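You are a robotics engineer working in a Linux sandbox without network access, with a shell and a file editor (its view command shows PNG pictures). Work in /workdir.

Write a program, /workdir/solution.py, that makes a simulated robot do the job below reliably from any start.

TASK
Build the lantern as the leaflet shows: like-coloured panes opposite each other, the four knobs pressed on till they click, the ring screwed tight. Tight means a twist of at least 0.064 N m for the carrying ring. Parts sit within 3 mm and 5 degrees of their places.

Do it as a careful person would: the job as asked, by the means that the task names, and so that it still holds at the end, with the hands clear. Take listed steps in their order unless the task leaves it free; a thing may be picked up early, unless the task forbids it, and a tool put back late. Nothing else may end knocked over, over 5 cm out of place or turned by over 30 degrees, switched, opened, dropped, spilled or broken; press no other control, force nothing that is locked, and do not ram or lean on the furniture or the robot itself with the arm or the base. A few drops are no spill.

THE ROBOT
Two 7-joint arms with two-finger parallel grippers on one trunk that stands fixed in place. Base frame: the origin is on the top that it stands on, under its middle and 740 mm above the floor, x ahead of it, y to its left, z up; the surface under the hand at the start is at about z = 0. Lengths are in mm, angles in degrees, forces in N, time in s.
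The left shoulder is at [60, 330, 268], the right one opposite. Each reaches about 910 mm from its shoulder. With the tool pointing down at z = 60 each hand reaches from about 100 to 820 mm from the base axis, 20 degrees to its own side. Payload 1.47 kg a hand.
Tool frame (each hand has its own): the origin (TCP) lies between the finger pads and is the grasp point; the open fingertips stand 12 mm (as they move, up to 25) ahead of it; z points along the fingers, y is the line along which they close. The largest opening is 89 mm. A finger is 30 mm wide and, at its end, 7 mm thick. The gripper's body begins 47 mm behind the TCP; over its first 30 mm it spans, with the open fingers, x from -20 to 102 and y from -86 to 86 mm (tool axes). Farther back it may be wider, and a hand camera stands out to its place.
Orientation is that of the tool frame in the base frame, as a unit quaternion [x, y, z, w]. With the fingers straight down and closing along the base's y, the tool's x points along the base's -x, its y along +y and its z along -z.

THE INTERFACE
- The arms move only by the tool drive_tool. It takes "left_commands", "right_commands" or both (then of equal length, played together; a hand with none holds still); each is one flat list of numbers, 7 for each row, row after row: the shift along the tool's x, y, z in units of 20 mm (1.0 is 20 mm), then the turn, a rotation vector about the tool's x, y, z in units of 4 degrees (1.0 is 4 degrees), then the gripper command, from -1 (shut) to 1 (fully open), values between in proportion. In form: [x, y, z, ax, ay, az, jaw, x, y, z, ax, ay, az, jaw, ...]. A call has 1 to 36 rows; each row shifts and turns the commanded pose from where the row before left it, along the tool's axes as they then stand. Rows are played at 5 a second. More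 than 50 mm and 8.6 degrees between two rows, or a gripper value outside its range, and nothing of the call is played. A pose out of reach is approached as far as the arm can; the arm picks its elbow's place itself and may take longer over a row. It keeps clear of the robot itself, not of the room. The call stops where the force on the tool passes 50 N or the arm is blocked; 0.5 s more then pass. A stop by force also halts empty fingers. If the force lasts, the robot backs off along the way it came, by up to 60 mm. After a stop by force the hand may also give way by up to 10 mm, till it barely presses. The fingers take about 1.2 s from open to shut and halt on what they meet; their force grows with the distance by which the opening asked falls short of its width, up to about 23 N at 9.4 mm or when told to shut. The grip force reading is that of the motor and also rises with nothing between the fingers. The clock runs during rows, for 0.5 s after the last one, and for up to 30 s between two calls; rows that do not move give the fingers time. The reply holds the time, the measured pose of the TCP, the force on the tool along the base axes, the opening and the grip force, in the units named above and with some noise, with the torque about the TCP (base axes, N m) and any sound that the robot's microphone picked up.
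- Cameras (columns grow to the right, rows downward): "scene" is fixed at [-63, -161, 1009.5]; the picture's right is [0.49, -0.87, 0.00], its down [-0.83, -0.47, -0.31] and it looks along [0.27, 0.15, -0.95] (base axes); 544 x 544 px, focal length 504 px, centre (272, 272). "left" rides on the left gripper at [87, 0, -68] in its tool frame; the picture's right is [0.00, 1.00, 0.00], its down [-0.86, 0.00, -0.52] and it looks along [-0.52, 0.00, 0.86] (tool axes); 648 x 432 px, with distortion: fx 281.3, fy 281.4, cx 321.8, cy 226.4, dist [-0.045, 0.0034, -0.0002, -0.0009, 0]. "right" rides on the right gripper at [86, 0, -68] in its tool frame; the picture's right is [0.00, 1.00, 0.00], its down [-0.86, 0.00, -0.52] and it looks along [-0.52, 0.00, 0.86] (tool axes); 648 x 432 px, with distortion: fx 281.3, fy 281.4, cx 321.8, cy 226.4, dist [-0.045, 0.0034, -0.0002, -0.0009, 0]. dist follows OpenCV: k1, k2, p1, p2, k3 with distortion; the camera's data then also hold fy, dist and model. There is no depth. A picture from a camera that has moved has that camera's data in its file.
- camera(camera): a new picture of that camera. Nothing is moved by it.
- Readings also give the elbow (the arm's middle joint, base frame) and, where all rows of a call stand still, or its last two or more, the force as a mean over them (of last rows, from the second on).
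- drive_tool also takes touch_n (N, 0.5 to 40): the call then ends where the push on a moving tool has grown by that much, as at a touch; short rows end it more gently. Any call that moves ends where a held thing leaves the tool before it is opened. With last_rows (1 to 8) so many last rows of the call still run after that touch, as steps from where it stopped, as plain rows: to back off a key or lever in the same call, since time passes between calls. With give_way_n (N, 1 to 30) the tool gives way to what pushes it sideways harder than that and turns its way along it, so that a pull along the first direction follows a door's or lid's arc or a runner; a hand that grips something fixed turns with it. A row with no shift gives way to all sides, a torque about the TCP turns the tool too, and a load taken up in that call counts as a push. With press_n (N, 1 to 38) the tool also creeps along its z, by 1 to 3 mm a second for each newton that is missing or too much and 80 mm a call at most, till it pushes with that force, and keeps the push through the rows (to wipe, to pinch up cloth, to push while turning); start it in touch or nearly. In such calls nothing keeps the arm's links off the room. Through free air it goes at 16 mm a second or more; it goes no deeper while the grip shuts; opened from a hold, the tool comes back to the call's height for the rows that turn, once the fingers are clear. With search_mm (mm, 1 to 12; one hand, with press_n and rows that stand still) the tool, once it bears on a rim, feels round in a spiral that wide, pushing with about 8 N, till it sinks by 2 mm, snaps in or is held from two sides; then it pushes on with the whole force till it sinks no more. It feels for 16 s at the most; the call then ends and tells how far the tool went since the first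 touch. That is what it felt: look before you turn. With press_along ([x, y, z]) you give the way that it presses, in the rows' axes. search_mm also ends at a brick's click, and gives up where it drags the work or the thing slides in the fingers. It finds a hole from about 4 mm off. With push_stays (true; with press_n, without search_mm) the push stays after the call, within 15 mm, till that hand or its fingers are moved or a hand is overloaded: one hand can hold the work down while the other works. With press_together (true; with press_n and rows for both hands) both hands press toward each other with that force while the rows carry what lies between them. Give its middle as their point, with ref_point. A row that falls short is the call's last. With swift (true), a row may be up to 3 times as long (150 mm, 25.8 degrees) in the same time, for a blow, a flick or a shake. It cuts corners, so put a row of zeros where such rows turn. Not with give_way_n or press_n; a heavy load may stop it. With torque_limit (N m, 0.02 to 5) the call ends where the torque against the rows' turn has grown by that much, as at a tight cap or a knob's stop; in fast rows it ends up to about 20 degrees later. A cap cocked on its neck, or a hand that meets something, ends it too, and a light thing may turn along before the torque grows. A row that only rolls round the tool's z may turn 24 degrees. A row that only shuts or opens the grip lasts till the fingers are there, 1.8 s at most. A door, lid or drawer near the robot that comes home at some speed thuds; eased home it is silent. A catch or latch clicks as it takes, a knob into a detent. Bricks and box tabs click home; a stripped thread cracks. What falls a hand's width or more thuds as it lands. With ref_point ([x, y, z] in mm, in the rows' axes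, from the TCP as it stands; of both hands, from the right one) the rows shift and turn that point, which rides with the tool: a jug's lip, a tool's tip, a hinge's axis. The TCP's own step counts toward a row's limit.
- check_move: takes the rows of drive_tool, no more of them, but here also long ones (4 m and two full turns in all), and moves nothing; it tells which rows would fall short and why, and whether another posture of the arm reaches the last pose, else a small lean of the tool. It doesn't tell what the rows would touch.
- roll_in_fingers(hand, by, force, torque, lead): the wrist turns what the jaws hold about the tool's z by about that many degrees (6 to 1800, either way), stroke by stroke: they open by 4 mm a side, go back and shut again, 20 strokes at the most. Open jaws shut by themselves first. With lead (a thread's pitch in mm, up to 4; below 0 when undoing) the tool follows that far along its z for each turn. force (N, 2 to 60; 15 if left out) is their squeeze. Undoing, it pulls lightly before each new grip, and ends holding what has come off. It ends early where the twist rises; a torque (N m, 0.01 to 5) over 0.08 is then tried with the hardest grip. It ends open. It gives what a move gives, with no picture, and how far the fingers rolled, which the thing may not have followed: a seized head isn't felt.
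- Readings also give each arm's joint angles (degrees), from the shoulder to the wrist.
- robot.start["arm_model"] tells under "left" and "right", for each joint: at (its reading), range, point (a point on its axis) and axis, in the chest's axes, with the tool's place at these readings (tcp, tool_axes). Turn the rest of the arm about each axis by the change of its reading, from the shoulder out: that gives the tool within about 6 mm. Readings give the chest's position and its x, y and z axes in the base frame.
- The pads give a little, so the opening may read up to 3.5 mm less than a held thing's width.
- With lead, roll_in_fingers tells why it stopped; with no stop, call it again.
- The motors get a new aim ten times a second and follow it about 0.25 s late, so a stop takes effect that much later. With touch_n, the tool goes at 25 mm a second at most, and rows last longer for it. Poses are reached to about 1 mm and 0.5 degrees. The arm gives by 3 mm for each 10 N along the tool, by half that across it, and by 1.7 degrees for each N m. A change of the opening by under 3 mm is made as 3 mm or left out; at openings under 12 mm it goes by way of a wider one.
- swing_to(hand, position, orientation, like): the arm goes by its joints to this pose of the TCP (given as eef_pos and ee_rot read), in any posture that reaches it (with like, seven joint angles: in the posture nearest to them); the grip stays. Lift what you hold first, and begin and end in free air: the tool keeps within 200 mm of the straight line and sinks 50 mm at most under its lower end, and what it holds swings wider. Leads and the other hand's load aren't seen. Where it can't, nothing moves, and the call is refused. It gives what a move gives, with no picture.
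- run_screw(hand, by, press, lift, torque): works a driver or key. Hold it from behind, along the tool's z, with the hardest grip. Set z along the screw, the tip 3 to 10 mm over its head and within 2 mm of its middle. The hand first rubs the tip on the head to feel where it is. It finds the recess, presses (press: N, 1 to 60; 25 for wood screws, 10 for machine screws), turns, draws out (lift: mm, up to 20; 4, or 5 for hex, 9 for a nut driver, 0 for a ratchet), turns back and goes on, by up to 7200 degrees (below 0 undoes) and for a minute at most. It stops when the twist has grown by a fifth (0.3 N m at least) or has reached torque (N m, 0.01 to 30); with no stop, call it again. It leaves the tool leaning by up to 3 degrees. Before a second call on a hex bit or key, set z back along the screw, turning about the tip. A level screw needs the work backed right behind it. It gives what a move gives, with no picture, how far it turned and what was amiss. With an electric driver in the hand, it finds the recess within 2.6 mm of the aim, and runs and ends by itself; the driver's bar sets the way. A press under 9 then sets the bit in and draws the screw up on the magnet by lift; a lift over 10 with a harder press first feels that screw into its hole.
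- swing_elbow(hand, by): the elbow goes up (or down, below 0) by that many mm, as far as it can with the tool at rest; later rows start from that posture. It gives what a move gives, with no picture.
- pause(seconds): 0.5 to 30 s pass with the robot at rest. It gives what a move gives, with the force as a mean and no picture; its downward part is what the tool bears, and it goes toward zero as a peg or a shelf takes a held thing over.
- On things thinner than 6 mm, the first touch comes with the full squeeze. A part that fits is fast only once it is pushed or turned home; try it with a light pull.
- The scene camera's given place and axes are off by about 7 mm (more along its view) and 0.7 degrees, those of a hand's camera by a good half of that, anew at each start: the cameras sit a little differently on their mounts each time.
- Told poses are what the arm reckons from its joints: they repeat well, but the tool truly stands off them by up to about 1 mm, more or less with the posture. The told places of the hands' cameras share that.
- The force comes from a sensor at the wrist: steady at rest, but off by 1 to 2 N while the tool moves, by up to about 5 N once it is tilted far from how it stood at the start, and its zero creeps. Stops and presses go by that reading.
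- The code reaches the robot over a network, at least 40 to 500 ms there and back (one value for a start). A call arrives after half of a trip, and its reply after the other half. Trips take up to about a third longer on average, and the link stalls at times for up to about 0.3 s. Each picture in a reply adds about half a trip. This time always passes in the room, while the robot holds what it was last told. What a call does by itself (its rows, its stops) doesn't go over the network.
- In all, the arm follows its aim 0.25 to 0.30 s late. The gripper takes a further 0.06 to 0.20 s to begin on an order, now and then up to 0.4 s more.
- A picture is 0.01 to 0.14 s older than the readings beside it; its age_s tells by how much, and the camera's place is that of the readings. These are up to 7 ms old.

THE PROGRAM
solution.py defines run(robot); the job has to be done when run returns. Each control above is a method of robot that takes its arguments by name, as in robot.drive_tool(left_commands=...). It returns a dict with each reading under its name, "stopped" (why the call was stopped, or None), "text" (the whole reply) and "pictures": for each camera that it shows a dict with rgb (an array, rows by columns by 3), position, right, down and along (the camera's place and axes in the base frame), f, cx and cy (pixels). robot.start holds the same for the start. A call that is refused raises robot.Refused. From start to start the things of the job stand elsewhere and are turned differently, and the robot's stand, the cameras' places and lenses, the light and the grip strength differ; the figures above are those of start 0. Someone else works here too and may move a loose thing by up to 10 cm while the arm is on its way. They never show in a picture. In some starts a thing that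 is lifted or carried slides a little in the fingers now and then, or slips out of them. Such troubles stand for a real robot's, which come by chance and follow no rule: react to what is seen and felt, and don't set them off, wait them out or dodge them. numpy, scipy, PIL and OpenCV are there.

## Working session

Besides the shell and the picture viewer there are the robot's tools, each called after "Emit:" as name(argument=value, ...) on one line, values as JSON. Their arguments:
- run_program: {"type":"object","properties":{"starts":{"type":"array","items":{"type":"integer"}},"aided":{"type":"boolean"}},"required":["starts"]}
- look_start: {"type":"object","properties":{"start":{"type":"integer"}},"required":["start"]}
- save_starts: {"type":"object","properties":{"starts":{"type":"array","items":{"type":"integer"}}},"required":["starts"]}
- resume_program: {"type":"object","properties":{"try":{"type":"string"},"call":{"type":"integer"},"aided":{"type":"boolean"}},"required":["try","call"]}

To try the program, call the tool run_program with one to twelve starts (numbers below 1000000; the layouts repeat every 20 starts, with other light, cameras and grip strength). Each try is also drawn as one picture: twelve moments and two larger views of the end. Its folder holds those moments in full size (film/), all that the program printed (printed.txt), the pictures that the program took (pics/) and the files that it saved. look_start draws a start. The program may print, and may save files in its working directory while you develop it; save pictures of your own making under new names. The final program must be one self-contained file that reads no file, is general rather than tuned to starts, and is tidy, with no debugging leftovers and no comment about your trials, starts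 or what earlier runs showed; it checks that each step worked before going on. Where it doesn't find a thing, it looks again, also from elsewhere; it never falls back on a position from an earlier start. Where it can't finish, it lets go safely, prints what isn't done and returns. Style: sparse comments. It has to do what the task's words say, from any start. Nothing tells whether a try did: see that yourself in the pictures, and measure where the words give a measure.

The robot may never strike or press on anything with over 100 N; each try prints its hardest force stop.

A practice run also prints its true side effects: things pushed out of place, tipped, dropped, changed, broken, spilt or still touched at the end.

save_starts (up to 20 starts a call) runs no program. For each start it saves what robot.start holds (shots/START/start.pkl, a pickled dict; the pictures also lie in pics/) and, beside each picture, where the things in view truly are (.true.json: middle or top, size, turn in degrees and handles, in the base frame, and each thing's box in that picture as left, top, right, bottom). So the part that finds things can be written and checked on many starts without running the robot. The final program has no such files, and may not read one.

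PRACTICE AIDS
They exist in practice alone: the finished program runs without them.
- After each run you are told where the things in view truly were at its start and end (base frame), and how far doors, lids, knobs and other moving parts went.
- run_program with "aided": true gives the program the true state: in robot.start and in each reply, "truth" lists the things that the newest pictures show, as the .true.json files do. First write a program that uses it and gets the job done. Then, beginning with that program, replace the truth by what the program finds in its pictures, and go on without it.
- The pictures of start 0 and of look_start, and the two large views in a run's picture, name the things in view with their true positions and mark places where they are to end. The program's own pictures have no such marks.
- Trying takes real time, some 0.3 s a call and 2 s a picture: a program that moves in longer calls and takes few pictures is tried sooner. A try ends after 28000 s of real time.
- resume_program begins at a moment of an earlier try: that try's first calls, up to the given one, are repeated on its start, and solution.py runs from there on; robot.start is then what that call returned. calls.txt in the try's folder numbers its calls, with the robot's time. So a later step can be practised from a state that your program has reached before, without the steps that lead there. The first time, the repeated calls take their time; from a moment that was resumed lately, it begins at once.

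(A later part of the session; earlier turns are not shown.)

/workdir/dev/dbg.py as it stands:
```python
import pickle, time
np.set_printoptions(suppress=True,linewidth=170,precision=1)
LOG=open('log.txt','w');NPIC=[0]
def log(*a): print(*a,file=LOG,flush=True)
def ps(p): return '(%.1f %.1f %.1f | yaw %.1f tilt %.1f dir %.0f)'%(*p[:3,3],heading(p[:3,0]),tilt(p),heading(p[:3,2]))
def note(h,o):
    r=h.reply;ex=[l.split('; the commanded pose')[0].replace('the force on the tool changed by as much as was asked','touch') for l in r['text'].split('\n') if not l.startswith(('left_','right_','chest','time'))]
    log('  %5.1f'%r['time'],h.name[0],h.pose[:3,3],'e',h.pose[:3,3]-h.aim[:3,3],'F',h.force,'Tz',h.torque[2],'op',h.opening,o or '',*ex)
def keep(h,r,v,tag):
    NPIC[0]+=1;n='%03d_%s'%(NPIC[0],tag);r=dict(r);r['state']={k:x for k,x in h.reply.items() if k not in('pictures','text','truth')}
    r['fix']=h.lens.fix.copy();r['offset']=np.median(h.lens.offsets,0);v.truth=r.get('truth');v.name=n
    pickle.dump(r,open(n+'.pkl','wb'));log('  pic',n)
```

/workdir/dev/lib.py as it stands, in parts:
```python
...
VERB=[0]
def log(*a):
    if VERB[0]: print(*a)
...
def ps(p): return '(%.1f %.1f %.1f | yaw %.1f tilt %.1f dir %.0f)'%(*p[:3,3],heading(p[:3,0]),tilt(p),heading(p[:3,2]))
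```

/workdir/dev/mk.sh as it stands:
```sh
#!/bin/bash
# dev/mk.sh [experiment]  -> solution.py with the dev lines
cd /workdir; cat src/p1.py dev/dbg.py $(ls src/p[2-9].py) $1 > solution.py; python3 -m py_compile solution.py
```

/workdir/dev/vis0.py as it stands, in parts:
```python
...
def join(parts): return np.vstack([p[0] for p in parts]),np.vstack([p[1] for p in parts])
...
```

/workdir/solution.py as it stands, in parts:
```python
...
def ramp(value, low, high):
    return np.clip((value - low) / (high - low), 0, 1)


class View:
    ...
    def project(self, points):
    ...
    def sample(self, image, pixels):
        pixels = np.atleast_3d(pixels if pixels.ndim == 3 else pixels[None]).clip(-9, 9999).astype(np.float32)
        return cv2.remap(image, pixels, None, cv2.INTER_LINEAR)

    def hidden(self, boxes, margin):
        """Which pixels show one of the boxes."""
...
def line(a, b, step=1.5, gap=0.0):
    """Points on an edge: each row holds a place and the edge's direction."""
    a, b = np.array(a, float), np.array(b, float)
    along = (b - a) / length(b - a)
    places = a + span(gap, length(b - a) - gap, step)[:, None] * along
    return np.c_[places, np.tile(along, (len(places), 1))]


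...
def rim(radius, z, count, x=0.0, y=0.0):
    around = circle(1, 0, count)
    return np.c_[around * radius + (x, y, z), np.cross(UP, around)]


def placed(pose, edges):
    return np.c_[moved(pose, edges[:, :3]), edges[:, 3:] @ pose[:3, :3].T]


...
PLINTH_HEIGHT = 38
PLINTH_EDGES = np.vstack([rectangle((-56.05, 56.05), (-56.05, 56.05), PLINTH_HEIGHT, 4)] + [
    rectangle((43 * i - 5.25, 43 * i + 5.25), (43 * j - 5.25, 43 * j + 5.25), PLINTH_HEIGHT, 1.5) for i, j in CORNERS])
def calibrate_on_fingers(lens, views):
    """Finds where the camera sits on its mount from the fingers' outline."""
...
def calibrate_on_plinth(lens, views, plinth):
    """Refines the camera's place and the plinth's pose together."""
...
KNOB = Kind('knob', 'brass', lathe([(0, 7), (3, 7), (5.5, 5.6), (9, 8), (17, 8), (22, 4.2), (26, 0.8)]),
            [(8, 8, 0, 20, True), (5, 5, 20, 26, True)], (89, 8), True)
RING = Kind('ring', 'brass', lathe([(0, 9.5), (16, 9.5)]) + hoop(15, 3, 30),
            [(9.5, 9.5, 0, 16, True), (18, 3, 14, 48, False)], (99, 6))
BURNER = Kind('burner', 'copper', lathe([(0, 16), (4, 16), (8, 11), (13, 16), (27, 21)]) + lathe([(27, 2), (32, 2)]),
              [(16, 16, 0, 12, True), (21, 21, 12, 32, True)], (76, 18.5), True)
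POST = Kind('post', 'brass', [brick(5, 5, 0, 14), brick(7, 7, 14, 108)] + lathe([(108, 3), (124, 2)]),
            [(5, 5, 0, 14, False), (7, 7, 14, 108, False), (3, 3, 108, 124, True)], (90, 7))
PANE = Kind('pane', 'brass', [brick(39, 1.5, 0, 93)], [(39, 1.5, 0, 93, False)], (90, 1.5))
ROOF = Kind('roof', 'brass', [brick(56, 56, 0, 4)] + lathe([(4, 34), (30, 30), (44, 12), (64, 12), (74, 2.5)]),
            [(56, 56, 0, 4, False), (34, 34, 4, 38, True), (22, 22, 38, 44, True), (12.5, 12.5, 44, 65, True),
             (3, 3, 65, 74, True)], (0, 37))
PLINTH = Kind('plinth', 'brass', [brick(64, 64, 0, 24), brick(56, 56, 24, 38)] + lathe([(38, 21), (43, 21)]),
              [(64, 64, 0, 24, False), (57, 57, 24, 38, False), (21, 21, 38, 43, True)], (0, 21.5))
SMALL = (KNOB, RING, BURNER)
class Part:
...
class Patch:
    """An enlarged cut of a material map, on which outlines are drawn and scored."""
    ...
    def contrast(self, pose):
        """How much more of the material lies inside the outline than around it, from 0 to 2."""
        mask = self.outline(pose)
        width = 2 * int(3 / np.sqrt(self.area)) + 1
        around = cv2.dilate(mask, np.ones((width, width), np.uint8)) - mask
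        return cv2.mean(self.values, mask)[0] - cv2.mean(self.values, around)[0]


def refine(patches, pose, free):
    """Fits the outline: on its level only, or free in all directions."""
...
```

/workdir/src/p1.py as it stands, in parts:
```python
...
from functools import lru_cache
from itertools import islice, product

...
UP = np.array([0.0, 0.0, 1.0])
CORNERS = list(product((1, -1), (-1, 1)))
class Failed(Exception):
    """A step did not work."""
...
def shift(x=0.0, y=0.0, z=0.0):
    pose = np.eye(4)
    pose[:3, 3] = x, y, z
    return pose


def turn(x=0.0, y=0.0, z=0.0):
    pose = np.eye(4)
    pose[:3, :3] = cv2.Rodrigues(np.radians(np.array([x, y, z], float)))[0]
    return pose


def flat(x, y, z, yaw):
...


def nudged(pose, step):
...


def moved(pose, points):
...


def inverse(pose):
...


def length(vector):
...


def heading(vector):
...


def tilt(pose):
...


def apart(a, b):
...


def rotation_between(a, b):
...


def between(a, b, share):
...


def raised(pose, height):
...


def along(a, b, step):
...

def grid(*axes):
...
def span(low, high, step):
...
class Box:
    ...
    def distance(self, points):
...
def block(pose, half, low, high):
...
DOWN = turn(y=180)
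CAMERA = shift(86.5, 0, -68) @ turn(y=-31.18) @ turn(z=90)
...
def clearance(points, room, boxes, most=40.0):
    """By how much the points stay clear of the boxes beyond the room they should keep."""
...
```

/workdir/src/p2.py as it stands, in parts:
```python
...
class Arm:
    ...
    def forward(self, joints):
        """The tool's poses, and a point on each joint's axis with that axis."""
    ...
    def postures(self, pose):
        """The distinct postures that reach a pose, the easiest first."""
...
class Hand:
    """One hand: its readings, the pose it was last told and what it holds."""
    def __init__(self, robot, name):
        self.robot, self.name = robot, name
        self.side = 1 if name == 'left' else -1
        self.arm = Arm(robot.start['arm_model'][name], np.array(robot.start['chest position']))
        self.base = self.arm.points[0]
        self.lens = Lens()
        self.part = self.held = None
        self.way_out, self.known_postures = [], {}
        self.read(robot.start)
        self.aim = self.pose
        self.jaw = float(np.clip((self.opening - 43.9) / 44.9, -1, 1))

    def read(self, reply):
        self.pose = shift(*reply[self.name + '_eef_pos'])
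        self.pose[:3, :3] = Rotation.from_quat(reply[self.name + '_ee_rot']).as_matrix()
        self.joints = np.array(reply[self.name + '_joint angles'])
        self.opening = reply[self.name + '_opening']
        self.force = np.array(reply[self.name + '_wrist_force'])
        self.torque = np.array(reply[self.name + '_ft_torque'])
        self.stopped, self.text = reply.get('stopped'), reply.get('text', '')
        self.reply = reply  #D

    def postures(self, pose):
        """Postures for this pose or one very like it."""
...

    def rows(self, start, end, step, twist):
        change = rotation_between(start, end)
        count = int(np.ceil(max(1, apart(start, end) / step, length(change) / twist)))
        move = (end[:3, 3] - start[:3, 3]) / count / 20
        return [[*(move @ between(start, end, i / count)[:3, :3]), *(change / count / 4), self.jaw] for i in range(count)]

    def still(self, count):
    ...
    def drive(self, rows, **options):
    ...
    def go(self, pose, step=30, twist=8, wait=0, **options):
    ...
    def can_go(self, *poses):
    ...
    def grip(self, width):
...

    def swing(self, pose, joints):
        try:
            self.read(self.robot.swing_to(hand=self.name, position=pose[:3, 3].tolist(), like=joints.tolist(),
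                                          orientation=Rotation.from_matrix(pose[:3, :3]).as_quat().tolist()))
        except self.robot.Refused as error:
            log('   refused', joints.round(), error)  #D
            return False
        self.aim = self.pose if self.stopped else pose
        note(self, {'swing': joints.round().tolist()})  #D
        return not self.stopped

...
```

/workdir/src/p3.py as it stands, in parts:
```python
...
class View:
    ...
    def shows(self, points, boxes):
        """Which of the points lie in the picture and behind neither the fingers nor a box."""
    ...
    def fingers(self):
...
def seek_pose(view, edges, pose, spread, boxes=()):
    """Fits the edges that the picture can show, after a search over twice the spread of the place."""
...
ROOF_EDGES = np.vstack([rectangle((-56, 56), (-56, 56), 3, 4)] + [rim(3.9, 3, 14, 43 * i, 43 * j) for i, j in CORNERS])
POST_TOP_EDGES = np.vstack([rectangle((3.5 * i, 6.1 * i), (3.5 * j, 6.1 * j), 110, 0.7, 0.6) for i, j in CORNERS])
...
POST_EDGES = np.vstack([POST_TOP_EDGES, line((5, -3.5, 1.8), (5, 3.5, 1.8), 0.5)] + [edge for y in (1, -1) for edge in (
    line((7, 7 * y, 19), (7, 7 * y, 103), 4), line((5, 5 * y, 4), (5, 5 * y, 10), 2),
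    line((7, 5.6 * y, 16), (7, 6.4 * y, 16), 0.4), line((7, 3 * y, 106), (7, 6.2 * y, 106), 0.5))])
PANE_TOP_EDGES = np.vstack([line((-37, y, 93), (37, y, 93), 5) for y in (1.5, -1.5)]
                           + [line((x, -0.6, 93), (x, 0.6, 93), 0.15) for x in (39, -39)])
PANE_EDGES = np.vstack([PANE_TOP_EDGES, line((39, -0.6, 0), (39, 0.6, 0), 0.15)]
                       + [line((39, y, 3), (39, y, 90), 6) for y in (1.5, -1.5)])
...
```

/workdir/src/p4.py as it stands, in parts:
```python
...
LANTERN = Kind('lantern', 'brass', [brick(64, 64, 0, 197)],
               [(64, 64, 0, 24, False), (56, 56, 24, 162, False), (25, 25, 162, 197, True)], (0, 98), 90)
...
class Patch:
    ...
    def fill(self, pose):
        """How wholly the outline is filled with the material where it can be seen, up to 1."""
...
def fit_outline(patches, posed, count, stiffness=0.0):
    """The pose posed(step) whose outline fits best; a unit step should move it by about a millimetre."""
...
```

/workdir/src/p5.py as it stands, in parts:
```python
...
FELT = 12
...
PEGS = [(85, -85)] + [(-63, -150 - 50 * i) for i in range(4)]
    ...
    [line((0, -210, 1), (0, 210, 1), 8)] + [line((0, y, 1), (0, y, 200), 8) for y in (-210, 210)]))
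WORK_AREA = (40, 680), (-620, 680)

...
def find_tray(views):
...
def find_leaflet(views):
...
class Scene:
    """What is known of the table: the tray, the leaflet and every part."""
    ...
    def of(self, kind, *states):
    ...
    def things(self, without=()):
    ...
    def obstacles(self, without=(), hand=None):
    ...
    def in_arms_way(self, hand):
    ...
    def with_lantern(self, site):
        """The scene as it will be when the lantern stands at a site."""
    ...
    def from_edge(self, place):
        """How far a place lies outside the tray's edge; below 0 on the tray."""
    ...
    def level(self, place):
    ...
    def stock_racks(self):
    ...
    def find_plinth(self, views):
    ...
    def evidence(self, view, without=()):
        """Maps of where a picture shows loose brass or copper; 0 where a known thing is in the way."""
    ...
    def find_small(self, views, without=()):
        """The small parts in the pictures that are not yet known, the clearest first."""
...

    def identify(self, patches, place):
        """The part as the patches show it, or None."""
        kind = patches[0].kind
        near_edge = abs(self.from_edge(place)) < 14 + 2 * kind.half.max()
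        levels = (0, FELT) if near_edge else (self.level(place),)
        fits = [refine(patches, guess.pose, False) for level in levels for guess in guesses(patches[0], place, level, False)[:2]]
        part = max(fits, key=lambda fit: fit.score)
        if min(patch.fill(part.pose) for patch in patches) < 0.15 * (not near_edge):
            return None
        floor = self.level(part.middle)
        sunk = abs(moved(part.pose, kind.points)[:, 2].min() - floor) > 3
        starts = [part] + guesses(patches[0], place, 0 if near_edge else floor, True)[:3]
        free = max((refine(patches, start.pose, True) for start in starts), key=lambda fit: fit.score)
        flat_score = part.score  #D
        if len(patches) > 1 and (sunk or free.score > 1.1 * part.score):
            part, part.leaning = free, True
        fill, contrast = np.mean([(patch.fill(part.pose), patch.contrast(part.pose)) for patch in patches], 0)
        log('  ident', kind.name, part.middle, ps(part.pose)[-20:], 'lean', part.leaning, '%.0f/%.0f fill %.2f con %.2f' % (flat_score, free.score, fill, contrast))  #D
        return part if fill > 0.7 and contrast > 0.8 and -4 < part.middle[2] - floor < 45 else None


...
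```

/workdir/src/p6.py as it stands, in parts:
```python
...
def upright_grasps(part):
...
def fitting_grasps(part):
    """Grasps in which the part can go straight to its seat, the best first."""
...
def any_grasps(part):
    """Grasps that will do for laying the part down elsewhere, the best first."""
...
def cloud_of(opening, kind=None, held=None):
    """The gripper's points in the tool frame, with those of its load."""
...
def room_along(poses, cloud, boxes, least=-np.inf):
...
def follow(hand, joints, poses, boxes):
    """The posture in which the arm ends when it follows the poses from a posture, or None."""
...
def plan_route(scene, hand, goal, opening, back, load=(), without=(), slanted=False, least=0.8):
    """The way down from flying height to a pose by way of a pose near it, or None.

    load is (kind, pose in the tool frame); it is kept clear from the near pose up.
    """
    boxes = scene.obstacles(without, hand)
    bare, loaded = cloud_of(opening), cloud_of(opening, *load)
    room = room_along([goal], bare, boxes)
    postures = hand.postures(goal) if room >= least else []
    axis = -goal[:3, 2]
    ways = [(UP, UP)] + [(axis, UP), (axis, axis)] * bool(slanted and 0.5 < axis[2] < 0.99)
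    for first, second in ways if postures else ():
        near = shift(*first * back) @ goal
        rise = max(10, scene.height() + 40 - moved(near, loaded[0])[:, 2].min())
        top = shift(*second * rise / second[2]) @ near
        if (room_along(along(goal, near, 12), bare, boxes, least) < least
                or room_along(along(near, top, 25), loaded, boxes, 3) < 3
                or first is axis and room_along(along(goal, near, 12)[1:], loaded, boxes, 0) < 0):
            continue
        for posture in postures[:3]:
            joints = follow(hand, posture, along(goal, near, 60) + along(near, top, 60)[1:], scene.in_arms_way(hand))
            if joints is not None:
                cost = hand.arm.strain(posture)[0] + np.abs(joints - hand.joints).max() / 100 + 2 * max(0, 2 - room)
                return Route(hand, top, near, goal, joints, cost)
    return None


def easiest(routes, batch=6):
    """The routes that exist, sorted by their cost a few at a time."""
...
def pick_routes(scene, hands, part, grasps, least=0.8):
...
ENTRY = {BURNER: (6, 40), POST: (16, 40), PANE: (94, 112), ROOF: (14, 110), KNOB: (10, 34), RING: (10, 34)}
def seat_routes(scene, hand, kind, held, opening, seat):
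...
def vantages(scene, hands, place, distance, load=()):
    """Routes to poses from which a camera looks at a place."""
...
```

```bash
cd /workdir && cat >> src/p6.py <<'E'
def rest_routes(scene, later, takers, hand, opening):
    """Routes that lay a hand's load down where each of the takers could later pick it up for fitting."""
    kind, pose = hand.part.kind, hand.pose @ hand.held
    slope, height = kind.lying if tilt(hand.part.pose) > 12 else (0, kind.half[2])
    places = grid(span(170, 510, 20), span(-420, 420, 20), [25])
    free = np.min([box.distance(places) for box in scene.things() + later.things()], 0)
    costs = np.minimum(free, 110) / -40 + length(places - hand.pose[:3, 3]) / 400 + np.abs(places[:, 1]) / 300
    costs += [1.5 * (scene.level(place) == 0) + 99 * (abs(scene.from_edge(place)) < 32) for place in places]
    points, room = cloud_of(opening, kind, hand.held)
    for place in places[np.argsort(costs + 99 * (free < 42))[:120:2]]:
        for direction in range(0, 360, 45):
            laid = Part(kind, kind.pose((*place[:2], scene.level(place) + height), direction, slope))
            if not all(any(pick_routes(later, [taker], laid, islice(fitting_grasps(laid), 4), 1.5)) for taker in takers):
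                continue
            for share in (1, 0.6, 0):
                tool = turn(z=direction) @ turn(y=share * (slope - tilt(pose))) @ turn(z=-heading(pose[:3, 2])) @ hand.pose
                tool[:3, 3] += laid.middle - moved(tool @ hand.held, kind.middle)
                tool = raised(tool, scene.level(place) + 1 - (moved(tool, points)[:, 2] - room).min())
                if moved(tool @ hand.held, kind.points)[:, 2].min() < scene.level(place) + 7:
                    route = plan_route(scene, hand, tool, opening, 45, (kind, hand.held))
                    yield route and route._replace(cost=route.cost + 5 * (1 - share))


E
cat > src/p7.py <<'E'
# ---------------------------------------------------------------- moving the hands

class Crew:
    """Moves the two hands about the scene, one at a time."""

    def __init__(self, robot):
        self.hands = [Hand(robot, 'left'), Hand(robot, 'right')]
        self.scene = Scene([hand.base for hand in self.hands])

    def cloud(self, hand):
        return cloud_of(max(0, hand.opening), *((hand.part.kind, hand.held) if hand.part else ()))

    def move(self, hand, pose, **options):
        hand.go(pose, **options)
        if hand.stopped:
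            raise Failed(f'the {hand.name} hand was stopped ({hand.stopped})')

    def leave(self, hand):
        """Goes back up the way that the hand came."""
        while hand.way_out:
            self.move(hand, hand.way_out[0], step=40)
            hand.way_out.pop(0)

    def swing(self, hand, joints, pose=None, halvings=2):
        pose = hand.arm.forward(joints)[0][0] if pose is None else pose
        if hand.swing(pose, joints):
            return True
        return (halvings > 0 and self.swing(hand, (hand.joints + joints) / 2, None, halvings - 1)
                and self.swing(hand, joints, pose, halvings - 1))

    def fly(self, hand, pose, joints):
        """Swings to a pose at flying height, by way of higher postures if need be."""
        self.leave(hand)
        boxes, cloud = self.scene.obstacles(hand=hand), self.cloud(hand)
        high = hand.postures(flat(340, 230 * hand.side, 440, 135 * hand.side) @ DOWN)[0]
        lifted = [np.r_[high[:4], wrist[4:]] for wrist in (hand.joints, (hand.joints + joints) / 2, joints)]
        least = min(10, room_along(hand.arm.forward([hand.joints, joints])[0], cloud, boxes) - 1)
        for stops in ([], lifted[1:2], [high], lifted[::2], [lifted[0], high, lifted[2]]):
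            chain = [hand.joints, *stops, joints]
            path = np.vstack([np.linspace(a, b, int(np.abs(a - b).max() / 4) + 2) for a, b in zip(chain, chain[1:])])
            if room_along(hand.arm.forward(path)[0], cloud, boxes, least) >= least:
                return all(self.swing(hand, stop) for stop in stops) and self.swing(hand, joints, pose)
        log('   no flight', hand.joints, joints)  #D
        return False

    def park(self, hand):
        if not hand.parked:
            pose = flat(250, 540 * hand.side, 400, 60 * hand.side) @ DOWN
            hand.parked = any(self.fly(hand, pose, joints) for joints in hand.postures(pose)[:3])
            if not hand.parked:
                raise Failed(f'the {hand.name} hand cannot get out of the way')

    def cuts_across(self, route):
        """Whether the hand can go straight on to the route's near pose."""
        hand = route.hand
        return (hand.way_out and length(rotation_between(hand.aim, route.near)) < 100 and apart(hand.aim, route.near) < 330
                and room_along(along(hand.aim, route.near, 15), self.cloud(hand), self.scene.obstacles(hand=hand), 9) >= 9
                and follow(hand, hand.joints, along(hand.aim, route.near, 60) + [route.goal],
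                           self.scene.in_arms_way(hand)) is not None
                and hand.can_go(route.near, route.goal, route.near, route.top))

    def approach(self, routes):
        """Takes a hand to the near pose of the first of the routes that works."""
        for route in islice(routes, 10):
            hand = route.hand
            log(' route', hand.name, 'cost %.1f' % route.cost, ps(route.goal), route.joints.round())  #D
            self.park(next(other for other in self.hands if other is not hand))
            hand.parked = False
            if self.cuts_across(route):
                self.move(hand, route.near, step=40, wait=1)
                hand.way_out = [route.top]
            elif self.fly(hand, route.top, route.joints) and hand.can_go(route.near, route.goal):
                if hand.part is None:
                    hand.open(route.grasp.opening if route.grasp else 89)
                hand.way_out = [route.top]
                self.move(hand, route.near, wait=1)
            else:
                continue
            if apart(hand.pose, route.near) < 4:
                if hand.part is None:
                    hand.open(route.grasp.opening if route.grasp else 89)
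                return route
        raise Failed('no hand can get there')

    def views_of(self, place, count, distance=175, hands=None):
        """Pictures of a place from different sides."""
        def sight(eye):
            return (eye - place) / length(eye - place)

        routes = list(islice(filter(None, vantages(self.scene, hands or self.hands, place, distance)), 14))
        views = []
        while len(views) < count:
            routes.sort(key=lambda route: route.cost + route.hand.effort(route.joints))
            if views and not routes:
                break
            views.append(self.approach(routes).hand.look('view'))
            routes = [route for route in routes if sight(moved(route.goal, CAMERA[:3, 3])) @ sight(views[-1].origin) < 0.9]
        return views

    def sweep(self):
        """Pictures of the whole table, from straight above."""
        views = []
        for hand in sorted(self.hands, key=lambda hand: hand.parked):
            for x, y in ((250, 80), (250, 250), (250, 420), (410, 420), (410, 250), (410, 80)):
                tool = flat(x, y * hand.side, self.scene.height() + 180, 90 * hand.side) @ turn(y=31) @ DOWN
                route = plan_route(self.scene, hand, tool @ shift(*-CAMERA[:3, 3]), 89, 0, least=5)
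                if route:
                    views.append(self.approach([route]).hand.look('sweep'))
        return views

    def ease(self, hand, rest):
        """Backs off until the force on the tool is as it was at rest."""
        hand.aim = hand.pose
        for _ in range(4):
            if length(hand.force - rest) > 2:
                hand.go(shift(*(hand.force - rest) * (0.2, 0.2, 0.42)) @ hand.aim, step=3, wait=1)
                hand.aim = hand.pose

    def press(self, hand, force, rows=8, **options):
        """Presses straight down for a moment; gives all that the robot told of it."""
        rest = hand.force
        hand.drive(hand.still(rows), press_n=force, press_along=(-UP @ hand.pose[:3, :3]).tolist(), **options)
        self.ease(hand, rest)

    def lower(self, hand, goal, entry):
        """Lowers the load into its seat, feeling for the way in where it meets a rim."""
        self.move(hand, raised(goal, entry + 5), step=12, wait=1)
        for felt in (False, True):
            if hand.pose[2, 3] > goal[2, 3] + entry - 4:
                hand.go(raised(goal, entry - 5), step=1.5, touch_n=4)
            if not hand.stopped:
                hand.go(raised(goal, -4), step=4, touch_n=6)
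            log('  short by %.1f' % (hand.pose[2, 3] - goal[2, 3]))  #D
            if abs(hand.pose[2, 3] - goal[2, 3]) < 2.5 and hand.stopped:
                return
            if felt or hand.pose[2, 3] < goal[2, 3]:
                raise Failed(f'the {hand.part.kind.name} does not go into its seat')
            self.press(hand, 9, search_mm=4)
            hand.stopped = None
            goal = shift(*(hand.pose - goal)[:2, 3]) @ goal

    def let_go(self, hand, opening, state):
        hand.part.pose, hand.part.state = hand.pose @ hand.held, state
        hand.part = None
        hand.grip(opening)
        self.move(hand, between(hand.aim, hand.way_out[0], min(1, 25 / max(1, apart(hand.aim, hand.way_out[0])))), step=8)
        self.move(hand, hand.way_out.pop(0), wait=1)


E
python3 - <<'E'
s=open('/workdir/src/p2.py').read()
s=s.replace('''        self.way_out, self.known_postures = [], {}
''','''        self.way_out, self.known_postures, self.parked, self.heard = [], {}, False, ''
''').replace('''    def rows(self, start''','''    def effort(self, joints):
        return np.abs(joints - self.joints).max() / 100 + 1.5 * self.parked

    def rows(self, start''').replace('''    def swing(self, pose, joints):''','''    def open(self, width):
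        if abs(self.opening - width) > 2:
            self.grip(width)

    def swing(self, pose, joints):''').replace('''reply.get('stopped'), reply.get('text', '')
''','''reply.get('stopped'), reply.get('text', '')
        self.heard += ' '.join(line for line in self.text.splitlines() if line.startswith('heard'))
''').replace("        self.stopped, self.text = reply.get('stopped'), reply.get('text', '')\n","        self.stopped = reply.get('stopped')\n").replace("self.text.splitlines()","reply.get('text', '').splitlines()")
open('/workdir/src/p2.py','w').write(s)
s=open('/workdir/src/p6.py').read()
s=s.replace("np.abs(joints - hand.joints).max() / 100 +","hand.effort(joints) +")
s=s.replace("room_along(along(near, top, 25), loaded, boxes, 3) < 3","room_along(along(near, top, 25), loaded, boxes, 3) < 3 or room_along([top], loaded, boxes) < 12")
open('/workdir/src/p6.py','w').write(s)
E
cat > src/p8.py <<'E'
# ---------------------------------------------------------------- the job

# Seats in the plinth's frame.
BURNER_SEAT = shift(z=PLINTH_HEIGHT)
POST_SEATS = [shift(43 * i, 43 * j, 22) for i, j in CORNERS]
PANE_SEATS = [turn(z=yaw) @ shift(0, 43, PLINTH_HEIGHT) for yaw in (90, 270, 0, 180)]
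ROOF_SEAT = shift(z=132.5)
KNOB_SEATS = [shift(43 * i, 43 * j, 138) for i, j in ((-1, 1), (-1, -1), (1, -1), (1, 1))]
RING_SEAT = shift(z=193)

EDGES = {PLINTH: PLINTH_EDGES, POST: POST_EDGES, PANE: PANE_EDGES, ROOF: ROOF_EDGES}
TOP_EDGES = {PLINTH: PLINTH_EDGES, POST: POST_TOP_EDGES, PANE: PANE_TOP_EDGES, ROOF: ROOF_EDGES}
COUNTS = {BURNER: 1, KNOB: 4, RING: 1}
RELEASE = {PLINTH: 58, BURNER: 58, POST: 32, PANE: 22, ROOF: 44, KNOB: 28, RING: 48}
TIGHT = 0.085


class Job(Crew):
    """Finds the parts and builds the lantern from them."""

    def __init__(self, robot):
        super().__init__(robot)
        self.plinth = self.site = None

    # ---- finding things

    def survey(self):
        scene = self.scene
        for hand in self.hands:
            views = [hand.look('fingers')]
            hand.grip(35)
            matched = calibrate_on_fingers(hand.lens, views + [hand.look('fingers')])
            log('fingers', matched, hand.lens.fix)  #D
        views = self.sweep()
        scene.parts = []
        scene.tray, scene.leaflet = find_tray(views), find_leaflet(views)
        scene.stock_racks()
        pose = scene.find_plinth(views)
        if pose is None:
            raise Failed('the plinth is not seen')
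        self.plinth = Part(PLINTH, pose)
        scene.parts.append(self.plinth)
        for hand in sorted(self.hands, key=lambda hand: hand.parked):
            views += self.calibrate(hand)
        scene.parts = [self.plinth]
        scene.tray = find_tray([view.place() for view in views])
        scene.stock_racks()
        scene.tell_colours(views)
        scene.take_stock(views)
        log('tray', ps(scene.tray), 'leaflet', scene.leaflet is not None and ps(scene.leaflet))  #D

    def calibrate(self, hand):
        before = hand.lens.fix
        for _ in range(3):
            views = self.views_of(moved(self.plinth.pose, UP * PLINTH_HEIGHT), 3, 190, [hand])
            pose = self.scene.find_plinth(views)
            if pose is not None:
                self.plinth.pose = pose
                pose, matched = calibrate_on_plinth(hand.lens, views, pose)
                log('calibrated', hand.name, matched, hand.lens.fix, ps(pose))  #D
                if matched > 0.5:
                    self.plinth.pose = pose
                    return views
            hand.lens.fix = before
        raise Failed(f'the {hand.name} camera does not show the plinth well')

    def recover(self, kind):
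        """Looks for lost parts of a kind: around where they were, then everywhere."""
        scene = self.scene
        for look in [lambda: self.views_of(part.middle * (1, 1, 0) + UP * 20, 2, 290) for part in scene.of(kind, 'lost')[:1]
                     if part.pose is not None] + [self.sweep]:
            if scene.of(kind, 'lost'):
                views = look()
                if kind is PLINTH:
                    pose = scene.find_plinth(views)
                    if pose is not None:
                        self.plinth.pose, self.plinth.state = pose, 'loose'
                else:
                    scene.take_stock(views)
        if scene.of(kind, 'lost'):
            raise Failed(f'a {kind.name} is not found')

    def inspect(self, part):
        """Finds from two close pictures how a small part lies."""
        place = part.middle
        views = self.views_of(place, 2)
        patches = [Patch(view, part.kind, place, self.scene.evidence(view, [part])[part.kind.material]) for view in views]
        found = self.scene.identify(patches, place)
        if found is None:
            part.state = 'lost'
            raise Failed(f'the {part.kind.name} is no longer where it was')
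        part.pose, part.leaning, part.inspected = found.pose, found.leaning, True
        tlog(views[-1], part)  #D

    def sight(self, view, part, pose):
        """Where a picture shows a part that is expected at a pose; None if it is not there."""
        if part.kind in SMALL:
            patch = Patch(view, part.kind, moved(pose, part.kind.middle), self.scene.evidence(view, [part])[part.kind.material], 8)
            pose = refine([patch], pose, False).pose
            log('  sight', part.kind.name, ps(pose), 'fill %.2f con %.2f' % (patch.fill(pose), patch.contrast(pose)))  #D
            return pose if patch.fill(pose) > 0.65 and patch.contrast(pose) > 0.8 else None
        boxes = self.scene.things([part] if part.kind in (POST, PANE) else [])
        pose, matched = seek_pose(view, EDGES[part.kind], pose, [2.5, 2.5, 0.9, 0.3, 0.3, 1.5], boxes)
        log('  sight', part.kind.name, ps(pose), 'matched %.2f' % matched)  #D
        return pose if matched > 0.35 else None

    def sight_load(self, hand, view):
        """Finds how the load sits in the fingers."""
        kind, pose = hand.part.kind, view.tool @ hand.held
        if kind in SMALL:
            values = view.maps[kind.material] * ~view.hidden(view.fingers(), 0)
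            patch, pivot = Patch(view, kind, moved(pose, kind.middle), values), shift(z=20)

            def posed(step):
                return view.tool @ pivot @ nudged(np.eye(4), [step[0], step[3], step[1], 0, 3 * step[2], 0]) @ inverse(pivot) @ hand.held

            pose = fit_outline([patch], posed, 4, np.array([0.15, 1.5, 0.8, 6])).pose
            quality, seen = patch.fill(pose), patch.fill(pose) > 0.6
        else:
            spread = [2, 0.3, 3, 0.5, 2, 0.5] if kind is not ROOF else [1.5, 0.5, 3, 1, 2, 3]
            pose, quality = seek_pose(view, EDGES[kind], pose, spread, Part(kind, pose).boxes() if kind is ROOF else ())
            seen = quality > 0.3
        log('  load', kind.name, (inverse(view.tool) @ pose - hand.held)[:3, 3], rotation_between(hand.held, inverse(view.tool) @ pose), 'q %.2f' % quality)  #D
        if seen:
            hand.held = inverse(view.tool) @ pose
        return seen

    def sight_lantern(self, hand, view):
        """Corrects the place of the lantern from the topmost parts that a picture shows of it."""
        built = self.scene.of(ROOF, 'fitted') or [self.plinth] + self.scene.of(POST, 'fitted')
        frame = self.plinth.pose
        edges = np.vstack([placed(inverse(frame) @ part.pose, TOP_EDGES[part.kind]) for part in built])
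        load = Part(hand.part.kind, view.tool @ hand.held).boxes() if hand.part else []
        pose, matched = seek_pose(view, edges, frame, [2.5, 2.5, 0.9, 0.1, 0.1, 1], self.scene.things() + load)
        log('  lantern', (pose - frame)[:3, 3], '%.1f matched %.2f' % (rotation_between(frame, pose)[2], matched))  #D
        if matched < 0.3:
            raise Failed('the lantern is not seen where it stood')
        pose = flat(*pose[:2, 3], FELT, heading(pose[:3, 0]))
        for part in [self.plinth] + [part for part in self.scene.parts if part.state == 'fitted' and part is not self.plinth]:
            part.pose = pose @ inverse(frame) @ part.pose

    # ---- picking up and laying down

    def grab(self, part, routes):
        """Shuts a hand on a part, where it is seen just before."""
        route = self.approach(routes)
        hand, grasp = route.hand, route.grasp
        view = hand.look('grab_' + part.kind.name)
        pose = self.sight(view, part, grasp.tool @ grasp.held)
        if pose is None:
            part.state = 'lost'
            raise Failed(f'the {part.kind.name} is no longer where it was')
        tlog(view, Part(part.kind, pose))  #D
        part.pose, goal = pose, pose @ inverse(grasp.held)
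        goal[2, 3] = route.goal[2, 3]
        near = shift(*(goal - route.goal)[:3, 3]) @ route.near
        near[:3, :3] = goal[:3, :3]
        if room_along(along(goal, near, 12), cloud_of(grasp.opening), self.scene.obstacles([part])) < 0.2:
            raise Failed(f'the {part.kind.name} needs another grasp')
        self.move(hand, near)
        hand.way_out.insert(0, near)
        self.move(hand, between(near, goal, 0.35), step=15)
        hand.go(goal, step=4, touch_n=5)
        if apart(hand.pose, goal) > 3:
            part.inspected = False
            raise Failed(f'the fingers meet something on the way to the {part.kind.name}')
        if hand.stopped:
            hand.go(between(hand.aim, near, 0.02))
        hand.grip(0)
        hand.drive(hand.still(1))
        if not -5 < hand.opening - grasp.width < 3:
            hand.grip(grasp.opening)
            part.inspected = False
            raise Failed(f'the fingers missed the {part.kind.name}')
        hand.part, hand.held, part.state = part, inverse(hand.pose) @ goal @ grasp.held, 'held'
        hand.held[1, 3] = grasp.held[1, 3]
        return hand

    def pick(self, part, routes):
        hand = self.grab(part, routes)
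        self.move(hand, between(hand.aim, hand.way_out[0], 0.4), step=5)
        self.move(hand, hand.way_out.pop(0), step=15, wait=1)
        if not self.sight_load(hand, hand.look('held_' + part.kind.name)):
            raise Failed(f'the {part.kind.name} is not seen in the fingers')
        return hand

    def lay_down(self, hand, takers):
        part = hand.part
        opening = hand.opening + 14
        later = self.scene.with_lantern(self.site)
        route = self.approach(easiest(rest_routes(self.scene, later, takers, hand, opening), 3))
        hand.way_out.insert(0, route.near)
        self.move(hand, raised(route.goal, 12), step=15)
        hand.go(raised(route.goal, -2), step=2, touch_n=3)
        self.let_go(hand, opening, 'loose')
        part.inspected = part.leaning = False

    def put_aside(self, part, takers):
        """Moves a small part to a free place; False if no hand can take it."""
        if not any(pick_routes(self.scene, self.hands, part, any_grasps(part))):
            return False
        if not part.inspected:
            self.inspect(part)
        self.lay_down(self.pick(part, easiest(pick_routes(self.scene, self.hands, part, any_grasps(part)), 4)), takers)
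        return True

    def in_the_way(self, part, site):
        return clearance(moved(part.pose, part.kind.points), np.full(len(part.kind.points), 8), Part(LANTERN, site).boxes()) < 0

    def tidy(self):
        """Moves the small parts that lie on the site, or that could not be taken once the lantern stands."""
        for part in [part for kind in SMALL for part in self.scene.of(kind, 'loose')]:
            later = self.scene.with_lantern(self.site)
            grasps = chain(fitting_grasps(part), any_grasps(part))
            if self.in_the_way(part, self.site) or part.kind is not BURNER and not any(pick_routes(later, self.hands, part, grasps, 1.2)):
                log('TIDY', part.kind.name, part.middle)  #D
                self.put_aside(part, self.hands)

    def fetch(self, parts, seat):
        """Picks up one of the parts so that it can be fitted to the seat."""
        scene, kind = self.scene, parts[0].kind

        def fits(hand, grasp):
            key = hand, tuple(np.round(grasp.held[:3].ravel() * 3))
            if key not in known:
                known[key] = any(seat_routes(scene, hand, kind, grasp.held, RELEASE[kind], seat))
            return known[key]

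        def routes(part):
            return (route for route in pick_routes(scene, self.hands, part, fitting_grasps(part)) if fits(route.hand, route.grasp))

        for _ in range(len(parts) + 3):
            known = {}
            options = [(route.cost - 3 * part.inspected, index) for index, part in enumerate(parts) for route in islice(routes(part), 3)]
            if options:
                part = parts[min(options)[1]]
                if part.inspected or kind not in SMALL:
                    return self.pick(part, easiest(routes(part), 8))
                self.inspect(part)
                continue
            model = Part(kind, kind.pose((0, 0, 0), 0, kind.lying[0]))
            takers = [hand for hand in self.hands if kind in SMALL and fits(hand, next(fitting_grasps(model)))]
            if not takers or not any(self.put_aside(part, takers[:1]) for part in parts):
                break
        raise Failed(f'no {kind.name} can be taken')

    # ---- the steps

    def choose_site(self):
        """A place on the tray for the lantern, square to it and as far from the small parts as can be."""
        scene = self.scene
        small = [part for kind in SMALL for part in scene.of(kind, 'loose')]
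        stuck = [part for part in small if not any(pick_routes(scene, self.hands, part, any_grasps(part)))]
        local = inverse(scene.tray) @ self.plinth.pose
        yaw = 90 * round(heading(local[:3, 0]) / 90)

        def cost(site):
            gaps = [(block(site, 64, 0, 99).distance(part.middle) - part.kind.half.max(), part in stuck) for part in small]
            return (abs(site[0, 3] - 300) / 25 + abs(site[1, 3]) / 120 + apart(site, self.plinth.pose) / 150
                    + sum((1 + 9 * hard) * (3 * (gap < 10) + 2 * ramp(gap, 70, 10)) for gap, hard in gaps))

        sites = [scene.tray @ flat(x, y, FELT, yaw) for x in span(-40, 40, 10) for y in span(-60, 70, 10)]
        return min((site for site in sites if block(site, 64, 0, 99).distance(moved(scene.tray, (*PEGS[0], 20))) > 10), key=cost)

    def carry_ways(self, tool, held):
        """Low ways on which the plinth can be carried to its site."""
        end = self.site @ inverse(held)
        end = min((self.site @ turn(z=yaw) @ inverse(held) for yaw in range(0, 360, 90)),
                  key=lambda pose: length(rotation_between(tool, pose)))
        for height in (12, 26, 48, 80):
            first = raised(tool, FELT + height - moved(tool @ held, PLINTH.points)[:, 2].min())
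            last = raised(end, height)
            turned, shifted = shift(*(first - last)[:3, 3]) @ last, shift(*(last - first)[:3, 3]) @ first
            for way in ([first, last], [first, shifted, last], [first, turned, last]):
                poses = [pose for a, b in zip(way, way[1:]) for pose in along(a, b, 10)]
                if room_along(poses, cloud_of(42, PLINTH, held), self.scene.obstacles([self.plinth]), 3) >= 3:
                    yield way + [end]

    def set_plinth(self):
        scene, plinth = self.scene, self.plinth
        if plinth.state == 'lost':
            self.recover(PLINTH)
        self.site = self.choose_site()
        log('SITE', ps(self.site), 'plinth', ps(plinth.pose))  #D
        self.tidy()
        if any(self.in_the_way(part, self.site) for kind in SMALL for part in scene.of(kind, 'loose')):
            raise Failed('the site is not free')

        def carries(route):
            way = next(self.carry_ways(route.goal, route.grasp.held), None)
            poses = way and [pose for a, b in zip([route.top] + way, way) for pose in along(a, b, 60)]
            return way and follow(route.hand, route.joints, poses, scene.in_arms_way(route.hand)) is not None

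        hand = self.grab(plinth, filter(carries, easiest(pick_routes(scene, self.hands, plinth, upright_grasps(plinth)), 8)))
        way = next((way for way in self.carry_ways(hand.aim, hand.held) if hand.can_go(*way)), None)
        if way is None:
            self.let_go(hand, RELEASE[PLINTH], 'loose')
            raise Failed('the plinth cannot be carried to its site')
        for pose in way[:-1]:
            hand.way_out = [raised(pose, 50), raised(pose, 150)]
            self.move(hand, pose, step=4 if pose is way[0] else 10, twist=3)
        hand.go(raised(way[-1], -10), step=2.5, touch_n=9)
        self.let_go(hand, RELEASE[PLINTH], 'loose')
        pose = self.sight(hand.look('plinth_down'), plinth, way[-1] @ hand.held)
        if pose is None:
            plinth.state = 'lost'
            raise Failed('the plinth is not on its site')
        self.site = plinth.pose = flat(*pose[:2, 3], FELT, heading(pose[:3, 0]))
        plinth.state = 'fitted'

    def mount(self, kind, seat, red=False):
        """Fetches a part and fits it to its seat on the lantern."""
        scene = self.scene
        hand = next((hand for hand in self.hands if hand.part), None)
        if hand is None:
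            if not scene.of(kind, 'loose', 'racked'):
                self.recover(kind)
            parts = [part for part in scene.of(kind, 'loose', 'racked') if part.red == red]
            hand = self.fetch(parts, self.plinth.pose @ seat)
        part = hand.part
        route = self.approach(easiest(seat_routes(scene, hand, kind, hand.held, RELEASE[kind], self.plinth.pose @ seat), 12))
        seat = inverse(self.plinth.pose) @ route.goal @ hand.held
        view = hand.look('over_' + kind.name)
        if kind not in (KNOB, RING) and not self.sight_load(hand, view):
            raise Failed(f'the {kind.name} is not seen in the fingers')
        self.sight_lantern(hand, view)
        goal = self.plinth.pose @ seat @ inverse(hand.held)
        near = raised(goal, ENTRY[kind][1])
        self.move(hand, near)
        hand.way_out.insert(0, near)
        self.lower(hand, goal, ENTRY[kind][0])
        if kind is KNOB:
            self.click(hand)
        self.let_go(hand, RELEASE[kind], 'fitted')
        part.pose = self.plinth.pose @ seat
        view = hand.look('done_' + kind.name)
        tlog(view, part)  #D
        if kind in TOP_EDGES:
            pose, matched = seek_pose(view, TOP_EDGES[kind], part.pose, [1.5, 1.5, 0.9, 0.1, 0.1, 1], scene.things())
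            log('  verify', (pose - part.pose)[:3, 3], '%.2f' % matched)  #D

    def click(self, hand):
        hand.heard = ''
        for force in (24, 32):
            self.press(hand, force)
            if 'snap' in hand.heard or 'click' in hand.heard:
                return
        raise Failed('the knob does not click')

    def attempt(self, step, *arguments, tries=5):
        for left in range(tries, 0, -1):
            log('STEP', step.__name__, *[a.name if isinstance(a, Kind) else a[:3, 3] if isinstance(a, np.ndarray) else a for a in arguments])  #D
            try:
                return step(*arguments)
            except Failed as error:
                log('FAILED', error)  #D
                if left == 1:
                    raise
                for hand in self.hands:
                    self.leave(hand)

    def build(self):
        self.attempt(self.survey, tries=2)
        self.attempt(self.set_plinth)
        self.attempt(self.tidy)
        self.attempt(self.mount, BURNER, BURNER_SEAT)
        for seat in POST_SEATS:
            self.attempt(self.mount, POST, seat)
        self.attempt(self.tidy)
        for index, seat in enumerate(PANE_SEATS):
            self.attempt(self.mount, PANE, seat, index < 2)
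        self.attempt(self.tidy)
        self.attempt(self.mount, ROOF, ROOF_SEAT)
        for seat in KNOB_SEATS:
            self.attempt(self.mount, KNOB, seat)
        self.attempt(self.mount, RING, RING_SEAT, tries=1)


def run(robot):
    job = Job(robot)
    try:
        job.build()
    except Failed as error:
        print('Not finished:', error)
E
python3 - <<'E'
s=open('/workdir/src/p5.py').read()
s=s.replace('''    def identify(self, patches''','''    def take_stock(self, views):
        """Gives the small parts that are lost or not yet known the places where the pictures show them."""
        found = self.find_small(views)
        for kind, count in COUNTS.items():
            self.parts += [Part(kind, None, state='lost') for _ in range(count - len(self.of(kind)))]
            for part, seen in zip(self.of(kind, 'lost'), [part for part in found if part.kind is kind]):
                part.pose, part.leaning, part.inspected, part.state = seen.pose, seen.leaning, False, 'loose'
                tlog(views, part)  #D

    def tell_colours(self, views):
        """Marks the two redder panes as red."""
        def redness(pane):
            points, boxes = moved(pane.pose, grid(span(-26, 26, 3), [0], span(30, 82, 3))), self.things([pane])
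            values = [view.sample(view.maps['red'], view.project(points))[0][view.shows(points, boxes)] for view in views
                      if abs(moved(inverse(pane.pose), view.origin)[1]) > 60]
            log('  redness', np.mean(np.concatenate(values)))  #D
            return np.mean(np.concatenate(values))

        for pane in sorted(self.of(PANE), key=redness)[2:]:
            pane.red = True

    def identify(self, patches''')
s=s.replace("WORK_AREA = ","COUNTS = {BURNER: 1, KNOB: 4, RING: 1}\nWORK_AREA = ")
open('/workdir/src/p5.py','w').write(s)
s=open('/workdir/src/p8.py').read()
s=s.replace("COUNTS = {BURNER: 1, KNOB: 4, RING: 1}\n","")
s=s.replace('''        for look in [lambda: self.views_of(part.middle * (1, 1, 0) + UP * 20, 2, 290) for part in scene.of(kind, 'lost')[:1]
                     if part.pose is not None] + [self.sweep]:
            if scene.of(kind, 'lost'):
                views = look()
''','''        for place in [part.middle for part in scene.of(kind, 'lost')[:1] if part.pose is not None] + [None]:
            if scene.of(kind, 'lost'):
                views = self.sweep() if place is None else self.views_of(np.r_[place[:2], 20], 2, 290)
''')
open('/workdir/src/p8.py','w').write(s)
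s=open('/workdir/src/p1.py').read()
s=s.replace("import islice, product","import chain, islice, product")
open('/workdir/src/p1.py','w').write(s)
s=open('/workdir/src/p7.py').read()
s=s.replace("chain = [hand.joints, *stops, joints]","legs = zip([hand.joints, *stops], [*stops, joints])").replace("for a, b in zip(chain, chain[1:])","for a, b in legs")
s=s.replace("; gives all that the robot told of it","")
open('/workdir/src/p7.py','w').write(s)
E
cat >> dev/dbg.py <<'E'
def tlog(vs,p):
    vs=vs if isinstance(vs,list) else [vs];k={'ring':'carrying'}.get(p.kind.name,p.kind.name)
    T=[t for v in vs for t in (getattr(v,'truth',None) or []) if k in t['name']];s='  %s %s%s at %s tilt %.0f dir %.0f'%(p.state,p.kind.name,' LEAN'*bool(p.leaning),p.middle,tilt(p.pose),heading(p.pose[:3,2]))
    if T:
        t=min(T,key=lambda t:length(p.middle-t['centre']));s+=' TRUE d %s tilt %s yaw %s'%(p.middle-t['centre'],t.get('tilt'),t['yaw'])
    log(s)
E
sed -i 's/^def log(\*a):$/def tlog(*a): pass\ndef log(*a):/' dev/lib.py
cat > dev/t28.py <<'E'
exec(open('/workdir/dev/surv.py').read())
for n in sorted(D):
    S,V,C,T=load(n);o=[]
    def log(*a): o.append(round(float(a[1]),2))
    S.tell_colours(V);print(n,o,[p.red for p in S.of(PANE)],[min([t for t in T if 'pane' in t['name']],key=lambda t:length(p.middle-t['centre']))['name'][0] for p in S.of(PANE)])
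E
python3 dev/t28.py; dev/mk.sh; wc solution.py
```

```text
20 [1.58, 1.55, 0.12, 0.16] [True, True, False, False] ['r', 'r', 'g', 'g']
21 [1.22, 1.49, -0.32, 0.1] [True, True, False, False] ['r', 'r', 'g', 'g']
22 [1.41, 1.13, 0.15, 0.18] [True, True, False, False] ['r', 'r', 'g', 'g']
23 [1.55, 1.55, 0.16, 0.18] [True, True, False, False] ['r', 'r', 'g', 'g']
24 [1.47, 1.47, 0.08, 0.06] [True, True, False, False] ['r', 'r', 'g', 'g']
25 [1.19, 1.18, 0.01, nan] [True, True, False, False] ['r', 'r', 'g', 'g']
26 [1.47, 1.49, 0.16, 0.13] [True, True, False, False] ['r', 'r', 'g', 'g']
27 [1.48, 1.52, 0.12, 0.18] [True, True, False, False] ['r', 'r', 'g', 'g']
28 [1.19, 1.17, -0.01, nan] [True, True, False, False] ['r', 'r', 'g', 'g']
29 [1.42, 1.1, 0.12, 0.07] [True, True, False, False] ['r', 'r', 'g', 'g']
30 [1.49, 1.58, 0.09, 0.08] [True, True, False, False] ['r', 'r', 'g', 'g']
31 [1.39, 1.5, 0.1, 0.07] [True, True, False, False] ['r', 'r', 'g', 'g']
32 [1.55, 1.58, 0.08, 0.06] [True, True, False, False] ['r', 'r', 'g', 'g']
34 [1.2, 1.25, 0.0, nan] [False, True, False, True] ['r', 'r', 'g', 'g']
35 [1.23, 1.26, 0.14, 0.05] [True, True, False, False] ['r', 'r', 'g', 'g']
36 [1.46, 1.49, 0.13, 0.11] [True, True, False, False] ['r', 'r', 'g', 'g']
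38 [1.61, 1.19, 0.09, 0.09] [True, True, False, False] ['r', 'r', 'g', 'g']
39 [1.46, 1.52, 0.11, 0.09] [True, True, False, False] ['r', 'r', 'g', 'g']
 1787 10585 87245 solution.py
numpy/_core/fromnumeric.py:3860: RuntimeWarning: Mean of empty slice.
  return _methods._mean(a, axis=axis, dtype=dtype,
numpy/_core/_methods.py:144: RuntimeWarning: invalid value encountered in divide
  ret = ret.dtype.type(ret / rcount)
```

```bash
cd /workdir && python3 - <<'E'
s=open('/workdir/src/p5.py').read()
s=s.replace('''            log('  redness', np.mean(np.concatenate(values)))  #D
            return np.mean(np.concatenate(values))
''','''            if not sum(map(len, values)):
                raise Failed('a pane is not seen')
            log('  redness', np.mean(np.concatenate(values)))  #D
            return np.mean(np.concatenate(values))
''')
open('/workdir/src/p5.py','w').write(s)
E
dev/mk.sh; python3 -m pyflakes solution.py 2>/dev/null | head
```

```text
(no output)
```

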